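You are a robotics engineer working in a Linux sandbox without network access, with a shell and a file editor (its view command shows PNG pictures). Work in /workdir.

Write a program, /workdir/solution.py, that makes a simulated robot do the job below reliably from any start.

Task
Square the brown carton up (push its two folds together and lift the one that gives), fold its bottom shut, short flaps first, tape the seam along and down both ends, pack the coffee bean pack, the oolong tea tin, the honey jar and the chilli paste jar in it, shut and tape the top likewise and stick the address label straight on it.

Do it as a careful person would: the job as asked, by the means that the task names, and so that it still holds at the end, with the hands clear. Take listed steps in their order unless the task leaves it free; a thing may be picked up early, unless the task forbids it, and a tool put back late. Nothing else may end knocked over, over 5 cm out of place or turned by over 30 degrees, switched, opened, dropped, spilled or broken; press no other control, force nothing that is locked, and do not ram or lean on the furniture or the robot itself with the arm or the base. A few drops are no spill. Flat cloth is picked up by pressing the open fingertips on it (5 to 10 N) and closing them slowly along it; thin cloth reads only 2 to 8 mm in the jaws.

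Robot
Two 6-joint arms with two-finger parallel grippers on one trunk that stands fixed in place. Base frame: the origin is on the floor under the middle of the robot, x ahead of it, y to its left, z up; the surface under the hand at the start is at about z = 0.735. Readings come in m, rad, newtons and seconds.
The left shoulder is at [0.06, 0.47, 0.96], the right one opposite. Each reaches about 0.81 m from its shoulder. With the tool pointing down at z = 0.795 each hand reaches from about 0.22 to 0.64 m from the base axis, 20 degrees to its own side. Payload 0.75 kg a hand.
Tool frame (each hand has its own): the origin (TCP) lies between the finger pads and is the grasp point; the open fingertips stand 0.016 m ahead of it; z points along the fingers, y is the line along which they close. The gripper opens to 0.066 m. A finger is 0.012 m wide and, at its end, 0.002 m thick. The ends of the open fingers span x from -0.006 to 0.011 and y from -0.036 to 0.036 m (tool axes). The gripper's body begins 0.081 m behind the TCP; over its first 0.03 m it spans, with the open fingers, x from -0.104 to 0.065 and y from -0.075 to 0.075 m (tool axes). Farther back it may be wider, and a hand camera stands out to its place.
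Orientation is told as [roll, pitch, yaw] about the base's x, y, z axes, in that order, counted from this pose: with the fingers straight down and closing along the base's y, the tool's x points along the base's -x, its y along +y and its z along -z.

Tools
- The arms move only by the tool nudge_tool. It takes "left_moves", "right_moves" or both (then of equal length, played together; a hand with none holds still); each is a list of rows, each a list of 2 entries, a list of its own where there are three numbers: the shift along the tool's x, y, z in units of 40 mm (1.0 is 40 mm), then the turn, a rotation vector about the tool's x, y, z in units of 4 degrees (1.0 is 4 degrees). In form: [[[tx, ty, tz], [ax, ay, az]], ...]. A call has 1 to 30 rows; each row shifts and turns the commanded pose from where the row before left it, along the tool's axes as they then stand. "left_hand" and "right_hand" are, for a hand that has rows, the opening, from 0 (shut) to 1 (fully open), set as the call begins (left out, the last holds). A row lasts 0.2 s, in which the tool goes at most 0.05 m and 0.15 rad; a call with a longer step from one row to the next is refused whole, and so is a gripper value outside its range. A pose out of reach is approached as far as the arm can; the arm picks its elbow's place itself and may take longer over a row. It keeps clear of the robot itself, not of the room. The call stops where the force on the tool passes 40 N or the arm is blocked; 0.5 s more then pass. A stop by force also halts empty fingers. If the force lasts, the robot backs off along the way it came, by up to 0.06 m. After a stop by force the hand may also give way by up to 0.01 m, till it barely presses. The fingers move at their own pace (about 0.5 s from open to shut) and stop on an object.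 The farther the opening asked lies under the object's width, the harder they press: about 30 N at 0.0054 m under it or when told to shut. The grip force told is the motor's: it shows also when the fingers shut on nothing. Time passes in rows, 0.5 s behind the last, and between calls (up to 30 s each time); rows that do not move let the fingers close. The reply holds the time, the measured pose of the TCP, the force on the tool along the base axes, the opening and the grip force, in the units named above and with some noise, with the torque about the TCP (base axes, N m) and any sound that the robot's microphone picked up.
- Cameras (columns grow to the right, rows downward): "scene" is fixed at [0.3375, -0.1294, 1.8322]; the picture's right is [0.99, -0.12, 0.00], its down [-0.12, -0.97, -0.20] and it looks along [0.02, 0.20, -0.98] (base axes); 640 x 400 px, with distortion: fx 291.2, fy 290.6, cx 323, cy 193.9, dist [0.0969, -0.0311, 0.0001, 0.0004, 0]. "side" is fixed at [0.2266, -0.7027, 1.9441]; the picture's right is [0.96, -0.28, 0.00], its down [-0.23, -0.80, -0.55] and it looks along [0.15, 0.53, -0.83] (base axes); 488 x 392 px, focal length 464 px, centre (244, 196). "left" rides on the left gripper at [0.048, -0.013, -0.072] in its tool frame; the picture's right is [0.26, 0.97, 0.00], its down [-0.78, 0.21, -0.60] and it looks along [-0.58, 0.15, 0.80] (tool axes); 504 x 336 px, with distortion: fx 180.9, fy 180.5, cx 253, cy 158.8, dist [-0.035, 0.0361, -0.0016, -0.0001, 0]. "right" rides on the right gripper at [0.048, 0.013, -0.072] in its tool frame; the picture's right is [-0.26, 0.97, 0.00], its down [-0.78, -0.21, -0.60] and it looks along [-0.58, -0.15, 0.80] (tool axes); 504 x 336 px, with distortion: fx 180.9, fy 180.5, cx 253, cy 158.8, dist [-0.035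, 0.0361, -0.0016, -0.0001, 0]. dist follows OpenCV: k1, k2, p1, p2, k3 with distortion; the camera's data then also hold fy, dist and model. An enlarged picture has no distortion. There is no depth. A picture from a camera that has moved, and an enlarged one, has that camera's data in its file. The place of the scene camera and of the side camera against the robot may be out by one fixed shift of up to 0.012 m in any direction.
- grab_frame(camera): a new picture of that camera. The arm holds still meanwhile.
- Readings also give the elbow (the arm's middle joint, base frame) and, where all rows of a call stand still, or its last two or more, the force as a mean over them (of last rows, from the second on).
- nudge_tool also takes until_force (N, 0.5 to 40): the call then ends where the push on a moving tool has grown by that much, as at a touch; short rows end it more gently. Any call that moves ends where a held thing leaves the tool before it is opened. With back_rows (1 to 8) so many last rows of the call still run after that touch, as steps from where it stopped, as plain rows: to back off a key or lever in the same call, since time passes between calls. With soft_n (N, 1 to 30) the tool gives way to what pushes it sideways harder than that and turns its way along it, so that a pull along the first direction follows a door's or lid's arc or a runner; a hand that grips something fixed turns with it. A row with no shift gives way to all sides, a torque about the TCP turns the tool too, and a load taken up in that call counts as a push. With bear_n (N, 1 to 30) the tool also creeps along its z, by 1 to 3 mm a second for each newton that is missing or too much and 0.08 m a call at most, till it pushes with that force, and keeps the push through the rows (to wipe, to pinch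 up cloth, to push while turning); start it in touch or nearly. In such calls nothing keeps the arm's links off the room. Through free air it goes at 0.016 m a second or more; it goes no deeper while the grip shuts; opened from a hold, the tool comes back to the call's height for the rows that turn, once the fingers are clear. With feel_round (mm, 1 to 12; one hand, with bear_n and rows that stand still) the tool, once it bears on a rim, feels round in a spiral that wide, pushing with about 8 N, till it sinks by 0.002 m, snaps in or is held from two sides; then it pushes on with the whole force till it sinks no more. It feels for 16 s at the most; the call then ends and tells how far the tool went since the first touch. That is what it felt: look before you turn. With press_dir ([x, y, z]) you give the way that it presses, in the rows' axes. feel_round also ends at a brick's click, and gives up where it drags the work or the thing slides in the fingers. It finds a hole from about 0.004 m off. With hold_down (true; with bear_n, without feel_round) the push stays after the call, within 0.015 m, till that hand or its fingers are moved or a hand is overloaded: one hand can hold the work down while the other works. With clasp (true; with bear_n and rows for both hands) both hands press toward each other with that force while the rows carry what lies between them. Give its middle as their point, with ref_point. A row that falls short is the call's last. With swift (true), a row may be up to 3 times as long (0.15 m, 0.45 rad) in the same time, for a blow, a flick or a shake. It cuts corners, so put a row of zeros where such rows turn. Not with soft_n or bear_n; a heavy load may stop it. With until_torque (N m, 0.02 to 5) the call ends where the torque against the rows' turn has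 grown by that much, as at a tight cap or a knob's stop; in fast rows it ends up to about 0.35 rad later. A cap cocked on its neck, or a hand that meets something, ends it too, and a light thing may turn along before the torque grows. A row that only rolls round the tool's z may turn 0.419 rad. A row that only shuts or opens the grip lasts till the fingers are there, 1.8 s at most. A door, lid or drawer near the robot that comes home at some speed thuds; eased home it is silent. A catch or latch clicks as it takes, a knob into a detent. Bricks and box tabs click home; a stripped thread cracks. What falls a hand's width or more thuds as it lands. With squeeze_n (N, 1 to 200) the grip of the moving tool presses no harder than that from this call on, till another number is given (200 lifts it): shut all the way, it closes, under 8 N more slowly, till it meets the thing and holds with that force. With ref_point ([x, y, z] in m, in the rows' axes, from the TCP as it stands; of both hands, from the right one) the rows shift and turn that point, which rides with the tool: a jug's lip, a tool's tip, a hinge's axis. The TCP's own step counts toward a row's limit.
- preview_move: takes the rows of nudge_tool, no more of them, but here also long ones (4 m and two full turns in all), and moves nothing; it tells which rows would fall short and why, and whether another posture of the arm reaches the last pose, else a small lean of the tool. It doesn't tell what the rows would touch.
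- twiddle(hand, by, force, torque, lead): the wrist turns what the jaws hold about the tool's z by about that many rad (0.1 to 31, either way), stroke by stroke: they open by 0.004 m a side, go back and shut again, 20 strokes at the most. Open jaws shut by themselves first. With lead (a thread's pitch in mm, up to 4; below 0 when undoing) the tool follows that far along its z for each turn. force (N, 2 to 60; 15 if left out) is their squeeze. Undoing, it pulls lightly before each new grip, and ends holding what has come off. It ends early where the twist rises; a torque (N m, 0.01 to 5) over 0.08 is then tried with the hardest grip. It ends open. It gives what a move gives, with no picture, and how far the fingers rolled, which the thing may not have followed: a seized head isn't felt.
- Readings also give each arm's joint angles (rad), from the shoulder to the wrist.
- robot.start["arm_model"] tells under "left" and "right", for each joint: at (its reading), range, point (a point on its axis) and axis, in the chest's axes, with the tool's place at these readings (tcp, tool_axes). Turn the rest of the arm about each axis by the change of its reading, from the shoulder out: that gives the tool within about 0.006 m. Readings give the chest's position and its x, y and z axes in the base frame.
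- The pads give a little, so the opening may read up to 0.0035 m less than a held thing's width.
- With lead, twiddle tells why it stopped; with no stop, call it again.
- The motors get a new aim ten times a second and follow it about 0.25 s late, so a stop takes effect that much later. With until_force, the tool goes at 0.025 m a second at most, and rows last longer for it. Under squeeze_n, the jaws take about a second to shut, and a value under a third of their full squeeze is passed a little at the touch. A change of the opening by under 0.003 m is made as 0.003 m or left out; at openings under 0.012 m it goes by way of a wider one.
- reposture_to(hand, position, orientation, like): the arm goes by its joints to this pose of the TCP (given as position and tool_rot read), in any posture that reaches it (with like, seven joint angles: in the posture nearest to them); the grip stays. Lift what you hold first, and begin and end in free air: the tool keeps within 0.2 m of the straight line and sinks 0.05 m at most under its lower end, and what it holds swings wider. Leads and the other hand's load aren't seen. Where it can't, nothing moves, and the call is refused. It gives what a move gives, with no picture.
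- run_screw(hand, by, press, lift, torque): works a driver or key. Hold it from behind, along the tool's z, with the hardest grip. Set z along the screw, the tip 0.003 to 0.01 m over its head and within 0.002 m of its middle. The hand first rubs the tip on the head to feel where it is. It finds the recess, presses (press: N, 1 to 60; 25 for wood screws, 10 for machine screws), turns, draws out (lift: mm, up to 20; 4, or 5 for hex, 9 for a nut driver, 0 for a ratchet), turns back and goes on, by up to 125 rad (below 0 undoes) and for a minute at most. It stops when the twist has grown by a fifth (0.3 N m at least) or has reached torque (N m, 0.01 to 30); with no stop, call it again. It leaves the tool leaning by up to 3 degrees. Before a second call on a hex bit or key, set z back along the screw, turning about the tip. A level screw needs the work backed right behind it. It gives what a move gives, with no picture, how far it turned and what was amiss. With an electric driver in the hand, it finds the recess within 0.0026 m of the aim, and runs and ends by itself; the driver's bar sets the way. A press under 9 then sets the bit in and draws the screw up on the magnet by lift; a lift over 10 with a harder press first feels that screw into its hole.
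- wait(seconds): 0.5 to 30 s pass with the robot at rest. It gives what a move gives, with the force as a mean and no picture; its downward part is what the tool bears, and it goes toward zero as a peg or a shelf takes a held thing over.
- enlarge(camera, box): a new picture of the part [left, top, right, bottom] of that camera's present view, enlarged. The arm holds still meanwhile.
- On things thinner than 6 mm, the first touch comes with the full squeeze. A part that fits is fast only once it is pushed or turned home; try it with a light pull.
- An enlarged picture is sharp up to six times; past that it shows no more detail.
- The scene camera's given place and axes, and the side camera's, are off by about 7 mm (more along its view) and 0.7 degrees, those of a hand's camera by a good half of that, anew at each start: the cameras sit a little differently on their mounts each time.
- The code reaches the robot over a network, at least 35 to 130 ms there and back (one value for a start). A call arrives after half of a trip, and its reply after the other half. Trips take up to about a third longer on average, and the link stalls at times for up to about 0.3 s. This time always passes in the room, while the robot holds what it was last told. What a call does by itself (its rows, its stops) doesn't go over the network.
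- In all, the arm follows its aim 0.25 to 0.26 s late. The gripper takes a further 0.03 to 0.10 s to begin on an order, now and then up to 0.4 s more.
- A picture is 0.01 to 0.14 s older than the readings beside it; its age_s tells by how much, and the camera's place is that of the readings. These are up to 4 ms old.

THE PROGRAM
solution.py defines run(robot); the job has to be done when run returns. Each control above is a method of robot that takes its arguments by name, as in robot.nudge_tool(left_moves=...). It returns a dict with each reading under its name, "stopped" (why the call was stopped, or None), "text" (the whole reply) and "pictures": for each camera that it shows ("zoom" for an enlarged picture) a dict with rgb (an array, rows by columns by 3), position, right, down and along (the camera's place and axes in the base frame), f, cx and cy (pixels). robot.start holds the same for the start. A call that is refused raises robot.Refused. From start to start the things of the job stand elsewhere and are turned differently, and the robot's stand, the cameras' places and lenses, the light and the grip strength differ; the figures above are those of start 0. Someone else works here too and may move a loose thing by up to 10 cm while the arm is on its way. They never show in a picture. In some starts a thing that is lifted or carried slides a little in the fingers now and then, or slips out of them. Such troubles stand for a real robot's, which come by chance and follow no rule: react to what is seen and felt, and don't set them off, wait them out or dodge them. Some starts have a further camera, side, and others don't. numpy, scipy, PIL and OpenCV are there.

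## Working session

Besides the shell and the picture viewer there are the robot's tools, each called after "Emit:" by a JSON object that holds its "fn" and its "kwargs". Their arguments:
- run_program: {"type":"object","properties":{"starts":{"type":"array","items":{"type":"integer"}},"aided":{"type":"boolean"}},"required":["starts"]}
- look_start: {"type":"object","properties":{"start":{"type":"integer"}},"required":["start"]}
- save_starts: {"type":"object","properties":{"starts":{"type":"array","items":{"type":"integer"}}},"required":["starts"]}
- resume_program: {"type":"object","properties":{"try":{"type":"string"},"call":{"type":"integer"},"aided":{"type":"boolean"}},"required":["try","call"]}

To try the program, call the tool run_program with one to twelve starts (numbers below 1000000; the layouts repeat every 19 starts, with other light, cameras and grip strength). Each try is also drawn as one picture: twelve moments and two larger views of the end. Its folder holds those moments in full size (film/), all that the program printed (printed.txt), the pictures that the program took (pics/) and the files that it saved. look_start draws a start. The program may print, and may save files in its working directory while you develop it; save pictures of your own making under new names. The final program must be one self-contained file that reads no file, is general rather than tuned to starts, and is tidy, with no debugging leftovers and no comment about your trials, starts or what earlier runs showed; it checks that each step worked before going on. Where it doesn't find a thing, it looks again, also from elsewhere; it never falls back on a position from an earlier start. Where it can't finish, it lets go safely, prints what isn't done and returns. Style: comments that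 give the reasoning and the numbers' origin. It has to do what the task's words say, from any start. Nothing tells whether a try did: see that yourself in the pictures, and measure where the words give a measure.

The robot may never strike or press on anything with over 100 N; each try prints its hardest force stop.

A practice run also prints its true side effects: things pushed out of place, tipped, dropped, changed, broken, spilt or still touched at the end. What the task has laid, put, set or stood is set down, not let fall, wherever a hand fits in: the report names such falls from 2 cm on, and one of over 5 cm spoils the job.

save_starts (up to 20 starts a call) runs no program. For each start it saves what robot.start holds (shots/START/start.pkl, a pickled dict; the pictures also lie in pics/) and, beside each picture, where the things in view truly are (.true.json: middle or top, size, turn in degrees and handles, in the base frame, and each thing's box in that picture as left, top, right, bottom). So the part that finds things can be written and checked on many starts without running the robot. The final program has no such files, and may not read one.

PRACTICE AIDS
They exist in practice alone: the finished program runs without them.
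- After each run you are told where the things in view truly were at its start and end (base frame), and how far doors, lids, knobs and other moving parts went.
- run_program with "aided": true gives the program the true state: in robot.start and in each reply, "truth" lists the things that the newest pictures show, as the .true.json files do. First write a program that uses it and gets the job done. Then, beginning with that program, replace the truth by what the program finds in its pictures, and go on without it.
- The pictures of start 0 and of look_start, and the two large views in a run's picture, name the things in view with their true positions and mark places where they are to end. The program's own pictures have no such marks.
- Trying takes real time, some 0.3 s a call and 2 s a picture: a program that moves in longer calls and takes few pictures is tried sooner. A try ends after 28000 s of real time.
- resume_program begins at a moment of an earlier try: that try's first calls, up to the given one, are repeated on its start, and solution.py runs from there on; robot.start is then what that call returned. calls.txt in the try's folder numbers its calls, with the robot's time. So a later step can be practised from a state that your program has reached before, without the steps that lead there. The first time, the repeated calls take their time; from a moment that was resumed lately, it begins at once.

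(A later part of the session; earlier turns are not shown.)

```bash
cd /workdir && ls && cat e1.py && wc -l src/*
```

```text
L
build.py
dry
e1.py
mont.py
pics
runs
shots
solution.py
src
start0
v
x
import full
def run(robot):
    rig,ex=resume(robot,'065_start7','over'); QUIET[0]=True; k=Taper(rig,ex); gp=k.gp; top=k.top; t=k.t; n=k.n; r=.012; e=.1135+r; T=vec(0,0,TIP)
    def heard(): return 'heard' in rig.reading['text']
    rig.move({'left':shifted(rig.goal('left'),-Z*.012)},step=.005); snap(rig,top,.2,show=False); pb(rig); k.show('start',True); P(k.grasp)
    lam=-45; z=-.022
    rig.move({'right':[gp(-e-.01,.03,-20),gp(-e-.02,z,lam)]},step=.012,turn=.08); rig.settle('right',rounds=2); snap(rig,top-t*.1,.14,'side',show=False); k.show('wall',True)
    rig.move({'right':gp(-e-.005,z,lam)},step=.005); rig.settle('right',rounds=2); snap(rig,top-t*.1,.14,show=False); k.show('near'); k.ck('wall'); y=0; dz=0
    for d in (.004,.012,.02,.028,.036,.044,.052,.06):
        if not os.environ.get('DRY'): y-=.6*k.d[1]; dz-=.6*(k.d[2]-z)
        rig.move({'right':gp(-e+d,z+dz,lam,y)},step=.004); h=heard(); snap(rig,top-t*.1,.14,'side',show=False); k.show(f'wall {d}')
        if h or abs(k.d[1])>.02: break
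    for zz in (-.02,.02):
        rig.move({'right':gp(-e+d,z+dz+zz,lam,y)},step=.004); snap(rig,top-t*.1,.14,'side',show=False); k.show('up')
    rig.move({'right':gp(-e-.03,z,lam)},step=.008); snap(rig,top-t*.1,.14,'side',show=False); k.show('off',True)
  152 src/a_math.py
  342 src/b_rig.py
  494 total
```

Emit:
{"fn": "resume_program", "kwargs": {"try": "065_start7", "call": 167, "aided": true}}

```text
start 7: the program ran to its end; ended at 266 s after 20 calls; force stops 0; side effects: pc carton back bottom is still touched; pc carton front bottom is still touched; pc gun is still touched; pc gun does not stay where it was left; picture: runs/070_start7/film.png
truly, at the start (base frame, m): brown carton middle [0.361, 0.13, 0.737], turned -91.0 degrees; coffee bean pack middle [0.369, 0.528, 0.779], turned -28.0 degrees; brown carton inside top [0.316, 0.131, 0.813], turned -91.0 degrees; oolong tea tin middle [0.449, 0.486, 0.776], turned -28.0 degrees; honey jar middle [0.327, 0.449, 0.771], turned -28.0 degrees; chilli paste jar middle [0.406, 0.406, 0.765], turned -28.0 degrees; address label middle [0.394, -0.356, 0.81], turned -90.0 degrees; label feeder middle [0.42, -0.356, 0.772], turned -90.0 degrees; red tape gun middle [0.419, -0.195, 0.764], turned 4.0 degrees; flat produce tray middle [0.388, 0.467, 0.742], turned -28.0 degrees; brown carton left bottom flap middle [0.276, 0.166, 0.743], turned to 0.0 degrees (shut 90.0, open 0.0); brown carton left wall middle [0.361, 0.165, 0.743], turned to 2.0 degrees (shut 90.0, open 0.0); brown carton front bottom flap middle [0.272, 0.131, 0.737], turned to 0.0 degrees (shut 90.0, open 0.0)
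truly, at the end (base frame, m): brown carton middle [0.309, -0.066, 0.861], turned -33.0 degrees; coffee bean pack middle [0.369, 0.528, 0.779], turned -28.0 degrees; brown carton inside top [0.351, -0.001, 0.906], turned -33.0 degrees; oolong tea tin middle [0.449, 0.486, 0.776], turned -28.0 degrees; honey jar middle [0.327, 0.449, 0.771], turned -28.0 degrees; chilli paste jar middle [0.406, 0.406, 0.765], turned -28.0 degrees; address label middle [0.394, -0.356, 0.81], turned -90.0 degrees; brown carton left bottom flap middle [0.29, 0.038, 0.908], turned to 90.0 degrees (shut 90.0, open 0.0); red tape gun middle [0.599, -0.16, 0.957], turned 145.0 degrees; brown carton front bottom flap middle [0.33, -0.034, 0.913], turned to 89.1 degrees (shut 90.0, open 0.0); brown carton left wall middle [0.258, 0.059, 0.861], turned to 89.2 degrees (shut 90.0, open 0.0); brown carton back bottom flap middle [0.374, 0.03, 0.912], turned to 90.3 degrees (shut 90.0, open 0.0); brown carton back wall middle [0.394, 0.062, 0.861], turned to 90.8 degrees (shut 90.0, open 0.0); brown carton right bottom flap middle [0.414, -0.042, 0.908], turned to 90.0 degrees (shut 90.0, open 0.0); brown carton left top flap middle [0.258, 0.059, 0.777], turned to -0.0 degrees (shut 90.0, open 0.0); brown carton front top flap middle [0.31, -0.065, 0.773], turned to 1.9 degrees (shut 90.0, open 0.0)
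truly, parts that move: brown carton left bottom flap turns from 90 (shut) to 0 (open) degrees: 0 at the start, 0 to 90 on the way, 90 at the end; brown carton left wall turns from 90 (shut) to 0 (open) degrees: 2 at the start, 2 to 89.8 on the way, 89.2 at the end; brown carton front bottom flap turns from 90 (shut) to 0 (open) degrees: 0 at the start, 0 to 89.1 on the way, 89.1 at the end; brown carton back bottom flap turns from 90 (shut) to 0 (open) degrees: 87.4 at the start, 87.4 to 90.3 on the way, 90.3 at the end; brown carton back wall turns from 90 (shut) to 0 (open) degrees: 90.2 at the start, 90.2 to 90.8 on the way, 90.8 at the end; brown carton right bottom flap turns from 90 (shut) to 0 (open) degrees: 89.5 at the start, 89.5 to 90 on the way, 90 at the end; brown carton left top flap turns from 90 (shut) to 0 (open) degrees: -0 at the start, -0 to -0 on the way, -0 at the end; brown carton front top flap turns from 90 (shut) to 0 (open) degrees: -0.1 at the start, -0.1 to 1.9 on the way, 1.9 at the end
```

```bash
cd /workdir && G='ANG|roller|!!|GUN|CK|BOX' C=150 ./L 5 300 | sed 's/bbf=.*\[(/[(/; s/res \[.*//'
```

```text
/workdir/runs/070_start7
   BOX  [ 0.362  -0.0004  0.8613] a [ 0.841 -0.541  0.001] b [-0.    -0.002 -1.   ]
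   ANG start [([0.3202, -0.0648, 0.861], -32.4, 90), ([0.4893, -0.078, 1.084], 55.6, 90)]
   GUN phi 26.2 at [-0.0773 -0.026  -0.0033] wobble [2.3 0.8] 
      roller [-98.  10.  28.] [-5.6  4.1 20.5] [ 4.6  3.6 -3. ] [array([-0., -8., 21.]), array([-1.,  1.,  1.])]
   ANG wall [([0.3202, -0.0648, 0.861], -32.4, 90), ([0.601, -0.1458, 0.954], 145.6, 91)]
   GUN phi 26.8 at [-0.0801 -0.026  -0.0024] wobble [3.2 1.9] 
      roller [-143.   -1.  -24.] [-4.5  3.4 21.6] [-5.7 -1.1 -3.9] [array([-0., -8., 21.]), array([0., 1., 1.])]
   ANG near [([0.3202, -0.0648, 0.861], -32.4, 90), ([0.59, -0.1409, 0.955], 146.6, 91)]
   GUN phi 27.0 at [-0.0786 -0.026  -0.0025] wobble [3.8 1.5] 
      roller [-131.    2.  -22.] [-4.4  3.2 21.5] [ 5.6  1.2 -5.1] [array([-0., -8., 21.]), array([ 0.,  0., -1.])]
CK wall 175
   ANG wall 0.004 [([0.3202, -0.0648, 0.861], -32.4, 90), ([0.5839, -0.137, 0.956], 146.6, 91)]
   GUN phi 27.4 at [-0.079  -0.026  -0.0023] wobble [2.  0.9] 
      roller [-125.   -1.  -23.] [-3.7  4.3 21.7] [ 7.5  0.6 -5.3] [array([-0., -8., 21.]), array([ 1., -2.,  0.])]
   ANG wall 0.012 [([0.3202, -0.0648, 0.861], -32.4, 90), ([0.582, -0.139, 0.956], 145.6, 91)]
   GUN phi 27.1 at [-0.0792 -0.026  -0.0017] wobble [2.  1.8] 
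      roller [-126.    1.  -26.] [-4.   3.9 21.8] [ 8.9 -1.4 -4.4] [array([-0., -8., 21.]), array([ 5., -7.,  0.])]
   !! ['heard: rip']
   ANG wall 0.02 [([0.3202, -0.0648, 0.861], -32.4, 90), ([0.579, -0.1381, 0.96], 144.6, 91)]
   GUN phi 26.9 at [-0.0793 -0.026  -0.0016] wobble [0.8 1.9] 
      roller [-125.    0.  -26.] [-5.5  4.7 21.9] [10.5 -1.2 -4.4] [array([-0., -8., 21.]), array([  8., -11.,   2.])]
   !! ['heard: rip']
   ANG up [([0.3202, -0.0648, 0.861], -32.4, 90), ([0.5789, -0.1371, 0.941], 145.6, 91)]
   GUN phi 26.6 at [-0.0797 -0.026  -0.0012] wobble [0.5 2.8] 
      roller [-125.   -0.  -47.] [-4.1  4.  21.4] [ 4.9 -2.7 -2.7] [array([-0., -8., 21.]), array([  7., -10.,   4.])]
   !! ['heard: rip, rip']
   ANG up [([0.3202, -0.0648, 0.861], -32.4, 90), ([0.5779, -0.1361, 0.977], 145.6, 91)]
   GUN phi 27.2 at [-0.0792 -0.026  -0.0018] wobble [-0.5  3.7] 
      roller [-126.   -1.  -15.] [-4.5  3.4 21.6] [ 4.6 -1.8 -6.5] [array([-0., -8., 21.]), array([ 5., -8., -1.])]
   ANG off [([0.3202, -0.0648, 0.861], -32.4, 90), ([0.6111, -0.1557, 0.957], 145.6, 90)]
   GUN phi 27.0 at [-0.0807 -0.026  -0.0025] wobble [4.2 3.8] 
      roller [-159.    4.  -25.] [-3.7  2.5 20.9] [-6.3 -1.  -4.4] [array([-0., -8., 21.]), array([-1., -1.,  3.])]
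```

View /workdir/v/m.png

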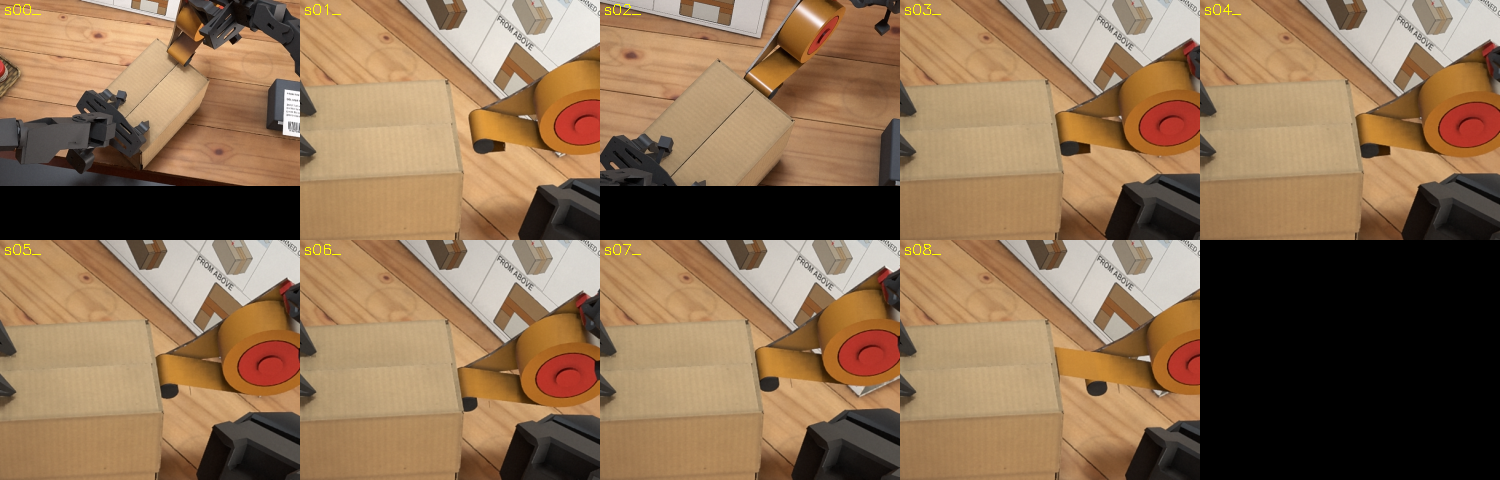

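```bash
cd /workdir; cat x/devtools.py; cat x/e_tape3.py
```

```text
# appended after the sources in dev builds
import pickle,json,os,time,sys
np.set_printoptions(precision=4,suppress=True,linewidth=190)
_LOG=None
QUIET=[False]
def P(*a):
    global _LOG
    if _LOG is None: _LOG=open('log.txt','a')
    print(*a,file=_LOG,flush=True)
def log_move(rig,hands):
    r=rig.reading
    extra=[l for l in r['text'].split('\n') if not l.startswith(('time','left_','right_','chest','left joints','right joints')) and l]
    if QUIET[0] and not extra: return
    for h in hands:
        (p,R),(gp,gR)=rig.pose(h),rig.goal(h)
        P(f"#{rig.robot.n} t={r['time']} {h[0]} {np.round(gp,3)} e{np.round((p-gp)*1000).astype(int)} r{np.round(rotvec(R@gR.T)/DEG,1)} F{rig.force(h)} w{r[h+'_width']} {r[h+'_finger_force']} q{np.round(rig.joints(h),2)}")
    if extra: P('   !!',extra)
FRAME=[.6,.0105,-.002]
def mine(t):
    t=dict(t); R=rot_z(FRAME[0]*DEG); f=lambda p:[round(float(v),4) for v in R@vec(*p)+vec(FRAME[1],FRAME[2],0)]
    for k in('centre','pivot','top'):
        if k in t: t[k]=f(t[k])
    if 'handles' in t: t['handles']=[f(p) for p in t['handles']]
    if 'yaw' in t: t['yaw']=round(t['yaw']+FRAME[0],1)
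    return t
class Counted:
    def __init__(s,robot,n=0): s._r=robot; s.n=n; s.start=robot.start; s.Refused=robot.Refused; s.truth={}; s._t(robot.start)
    def _t(s,r):
        if r.get('truth'): s.truth={t['name'].replace('brown carton ',''):mine(t) for t in r['truth']}
    def __getattr__(s,k):
        f=getattr(s._r,k)
        def g(**kw):
            s.n+=1; r=f(**kw); s._t(r); return r
        return g
def ck(rig,name,**extra):
    rb=rig.robot; rig.robot=None
    pickle.dump((rig,rb.n,extra),open(f'ck_{name}.pkl','wb')); rig.robot=rb; P('CK',name,rb.n)
def resume(robot,run,name):
    rig,n,extra=pickle.load(open(f'/workdir/runs/{run}/ck_{name}.pkl','rb'))
    rig.robot=Counted(robot,n); Fake.rig=rig; return rig,extra
_shot=[0]
def snap(rig,P0=None,half=.2,cam='scene',name='',show=True):
    if not hasattr(rig,'cam0'): rig.cam0={}
    if cam not in HANDS and cam not in rig.cam0:
        v=rig.robot.start['pictures'].get(cam) or rig.robot.grab_frame(camera=cam)['pictures'][cam]
        rig.cam0[cam]={a:(b if a!='rgb' else b.shape) for a,b in v.items()}
    if cam in HANDS: z=rig.robot.grab_frame(camera=cam)['pictures'][cam]
    else:
        p=rig.cam0[cam]; d=P0-p['position']; H,W=p['rgb'][:2]
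        u,v=p['cx']+p['f']*(d@p['right'])/(d@p['along']),p['cy']+p['f']*(d@p['down'])/(d@p['along']); r=half*p['f']/(d@p['along']); rw=r*W/H
        z=rig.robot.enlarge(camera=cam,box=[int(max(0,u-rw)),int(max(0,v-r)),int(min(W,u+rw)),int(min(H,v+r))])['pictures']['zoom']
    f=f's{_shot[0]:02d}_{name}'; _shot[0]+=1
    cv2.imwrite(f+'.png',z['rgb'][:,:,::-1]); json.dump({k:(v.tolist() if hasattr(v,'tolist') else v) for k,v in z.items() if k!='rgb'},open(f+'.json','w'))
    if show: angles(rig,f)
    return z
def angles(rig,tag=''):
    T=rig.robot.truth
    P('   ANG',tag,' '.join(f"{''.join(w[0] for w in n.split())}={t['now']:.0f}" for n,t in sorted(T.items()) if 'now' in t),[(t['centre'],t['yaw'],t['tilt']) for n,t in T.items() if n in('brown carton','red tape gun')])
def wall(rig):
    T=rig.robot.truth
    for n in ('left wall','right wall'):
        if n in T: return T[n]['now']
    return 180-T['back wall']['now'] if 'back wall' in T else None
def boxpose(rig):
    "true centre and axes (a along seam to the right wall, c front->back wall, b toward top flaps) from visible parts"
    T=rig.robot.truth
    loc={'brown carton':(0,0,-.0768),'back wall':(0,0,.0768),'left wall':(-.1118,0,0),'right wall':(.1118,0,0)}
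    for e,s in(('bottom',-1),('top',1)):
        for n,p in(('front',(0,s*.051,-.0768)),('back',(0,s*.051,.0768)),('left',(-.1118,s*.046,0)),('right',(.1118,s*.046,0))): loc[f'{n} {e} flap']=p
    A=np.array([loc[n] for n in loc if n in T]);B=np.array([T[n]['pivot' if 'flap' in n else 'centre'] for n in loc if n in T])
    if len(A)<3: return None
    R=Rotation.align_vectors(B-B.mean(0),A-A.mean(0))[0].as_matrix()
    return B.mean(0)-R@A.mean(0),R
def pb(rig,tag=''):
    b=boxpose(rig)
    if b: P('   BOX',tag,np.round(b[0],4),'a',np.round(b[1][:,0],3),'b',np.round(b[1][:,1],3))
def devrig(robot,start):
    rig=Rig(Counted(robot)); x=pickle.load(open(f'/workdir/x/off{start}.pkl','rb'))
    rig.arms['left'].offset,rig.arms['left'].mount,rig.arms['right'].offset,rig.arms['right'].mount=x[6:12],x[12:18],x[18:24],x[24:30]
    rig.scene_error=x[:6]
    return rig
class Fake:
    "kinematic stand-in for dry runs of experiments"
    Refused=type('Refused',(Exception,),{})
    def __init__(s,start):
        s.start=pickle.load(open(f'/workdir/shots/{start}/start.pkl','rb')); tr={}
        import glob
        for f in glob.glob(f'/workdir/shots/{start}/pics/*.true.json'):
            d=json.load(open(f))
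            for t in (d if isinstance(d,list) else d.get('things',d)): tr[t['name']]=t
        s.start['truth']=list(tr.values()); s.r=dict(s.start); s.r['text']=''; s.r['stopped']=None; s.rig=None; s.rows=0
    def _go(s,**kw):
        r=dict(s.r)
        for h in HANDS: r[h+'_joint angles']=np.insert(Fake.rig.arms[h].goal,2,0); r[h+'_position']=forward(h,Fake.rig.arms[h].goal)[0]
        s.rows+=max(len(kw.get('left_moves',[])),len(kw.get('right_moves',[])))
        for k in ('left_moves','right_moves'):
            for a,b in kw.get(k,[]):
                if norm(a)*.04>.05 or norm(b)*4*DEG>.15: print('ROW TOO LONG',k,a,b)
        return r
    nudge_tool=reposture_to=wait=_go
    def grab_frame(s,camera): return dict(pictures={camera:s.start['pictures'].get(camera,s.start['pictures']['scene'])})
    def enlarge(s,camera,box): return dict(pictures={'zoom':s.start['pictures']['scene']})
_init=Rig.__init__
def _init2(s,*a): _init(s,*a); Fake.rig=s
Rig.__init__=_init2
_track=Arm.track
def _track2(s,poses,start):
    out=_track(s,poses,start)
    if out is None and os.environ.get('DRY') and sys._getframe(1).f_code.co_name=='move':
        for i,p in enumerate(poses):
            q=s.solve(p,start)
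            if q is None or slack(q)<.04 or np.abs(q-start).max()>.7: print('TRACK FAIL',s.hand,i,len(poses),p[0],'z',p[1][:,2],'q',q,'from',start); break
            start=q
    return out
Arm.track=_track2
def log_choice(what,best): P('   CHOICE',what,round(best[0],2),best[1] and best[1][0])
def devroom(rig,start):
    "room from the true start state"
    import glob
    tr={}
    for f in glob.glob(f'/workdir/shots/{start}/pics/*.true.json'):
        d=json.load(open(f))
        for t in (d if isinstance(d,list) else d.get('things',d)): tr[t['name']]=mine(t)
    tr.update({n:t for n,t in rig.robot.truth.items() if 'size' in t})
    rig.room=Room()
    for n,t in tr.items():
        if 'size' in t and 'centre' in t and 'carton' not in n and 'address' not in n: rig.room.put(n,vec(*t['centre']),rot_z(t['yaw']*DEG),vec(*t['size'])/2)
    rig.room.put('card',vec(tr['label feeder']['centre'][0]+.3,0,.87),np.eye(3),vec(.1,.4,.135))
    for a in rig.arms.values():
        if not hasattr(a,'load'): a.load=NO_BALLS
    return tr
ROL=vec(.1055,-.0612,0)
def gunpose(rig,grasp,hand='right'):
    "grasp (tool in gun frame) refitted from the truth"
    g=rig.robot.truth.get('red tape gun')
    if not g or os.environ.get('DRY'): return grasp
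    tool=rig.pose(hand)
    def mk(x): return grasp[0]+vec(x[0],0,x[1]),rot_y(x[2])@grasp[1]@rot(vec(x[3],0,x[4]))
    def res(x):
        G=compose(tool,invert(mk(x)))
        return np.r_[place(G,vec(-.036,-.0095,0))-g['centre'],place(G,vec(-.128,-.026,0))-g['handles'][0],x[:2]*.2,x[3:]*.01]
    f=least_squares(res,np.zeros(5)); out=mk(f.x); z=out[1][:,2]
    P('   GUN phi',round(np.arctan2(z[0],-z[2])/DEG,1),'at',out[0],'wobble',np.round(f.x[3:]/DEG,1),'res',np.round(f.fun[:6]*1000),'tilt',g['tilt'])
    return out
class Taper:
    "dev helper for tape experiments"
    def __init__(s,rig,ex): s.rig=rig; s.top=ex['top']; s.t=ex['t']; s.n=np.cross(Z,s.t); s.grasp=ex['grasp']; s.G=ex.get('G')
    def gp(s,x,z,lean,y=0):
        u=-Z*np.cos(lean*DEG)-s.t*np.sin(lean*DEG)
        return compose(posed(np.c_[u,np.cross(s.n,u),s.n],ROL,s.top+s.t*x+Z*z+s.n*y),s.grasp)
    def show(s,tag,refit=False):
        rig=s.rig; angles(rig,tag); g=gunpose(rig,s.grasp); d=place(compose(rig.pose('right'),invert(g)),ROL)-s.top
        if refit: z=g[1][:,2]; s.grasp=(g[0],rot_y(-np.arctan2(z[0],-z[2]))@(DOWN if g[1][0,0]<0 else rot_z(np.pi)@DOWN))
        s.d=np.array([d@s.t,d@s.n,d[2]])
        P('      roller',np.round(np.array([d@s.t,d@s.n,d[2]])*1000),rig.force('left'),rig.force('right'),[np.round((rig.pose(h)[0]-rig.goal(h)[0])*1000) for h in HANDS])
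    def ck(s,name): ck(s.rig,name,top=s.top,t=s.t,grasp=s.grasp,G=s.G)
def peek(rig,hand,target,dirs,dist=(.16,.2,.25),skip=()):
    "puts the hand camera so that it looks at target from one of dirs"
    al=unit(vec(-.58,.15*(1 if hand=='left' else -1),.8)); cam=vec(.048,-.013*(1 if hand=='left' else -1),-.072)
    def pose(o):
        d,D,roll,tilt=o; d=unit(d); R=axes_zx(-d,Z)@rot_z(roll*DEG)@rot_y(tilt*DEG)
        return {hand:[posed(R,cam,target+d*D)]*2}
    rig.enter([(d,D,roll,tilt) for d in dirs for D in dist for tilt in (36,50,65,20) for roll in (180,0,90,-90,135,-135,45,-45)],pose,'peek',skip=skip)
    return snap(rig,cam=hand,show=False)
import full
def run(robot):
    rig,ex=resume(robot,'065_start7','over'); QUIET[0]=True; k=Taper(rig,ex); gp=k.gp; top=k.top; t=k.t; r=.012; e=.1135+r
    rig.move({'right':gp(-.098,r-.012,0)},step=.005)
    for s,d in ((-.07,.012),(-.04,.018),(-.01,.025),(.02,.032)):
        rig.move({'right':shifted(rig.goal('right'),Z*(gp(s,r-d,0)[0][2]-rig.goal('right')[0][2]))},step=.005)
        rig.move({'right':gp(s,r-d,0)},step=.005); snap(rig,top,.14,'side',show=False); k.show(f'{s} {d}')
    rig.move({'right':gp(.02,.06,0)},step=.008); rig.move({'right':[gp(-.05,.06,0,.15)]}); snap(rig,top,.14,show=False); k.ck('top')
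    lam=-15
    rig.move({'right':[gp(-e-.025,.03,lam),gp(-e-.025,-.045,lam)]},step=.012); rig.settle('right',rounds=2); snap(rig,top,.2,show=False); k.show('wall',True)
    rig.move({'right':gp(-e-.005,-.045,lam)},step=.005); rig.settle('right',rounds=2); k.ck('wall')
    for d in (.005,.012,.02,.03):
        rig.move({'right':gp(-e+d,-.045,lam)},step=.004); snap(rig,top-t*.1,.14,'side',show=False); k.show(f'wall {d}')
    for z in (-.03,-.015,0):
        rig.move({'right':gp(-e+.03,z,lam)},step=.004); snap(rig,top-t*.1,.14,'side',show=False); k.show(f'up {z}')
    rig.move({'right':[gp(-e-.04,0,lam),gp(-e-.02,.05,0,.15)]},step=.01)
    rig.move({'left':shifted(rig.goal('left'),Z*.1+t*.03)},step=.008); snap(rig,top,.14,show=False); k.show('left off')
    peek(rig,'left',top-t*.11-Z*.02,[-t*.5+Z-k.n*.8,-t*.3+Z-k.n*.8])
```

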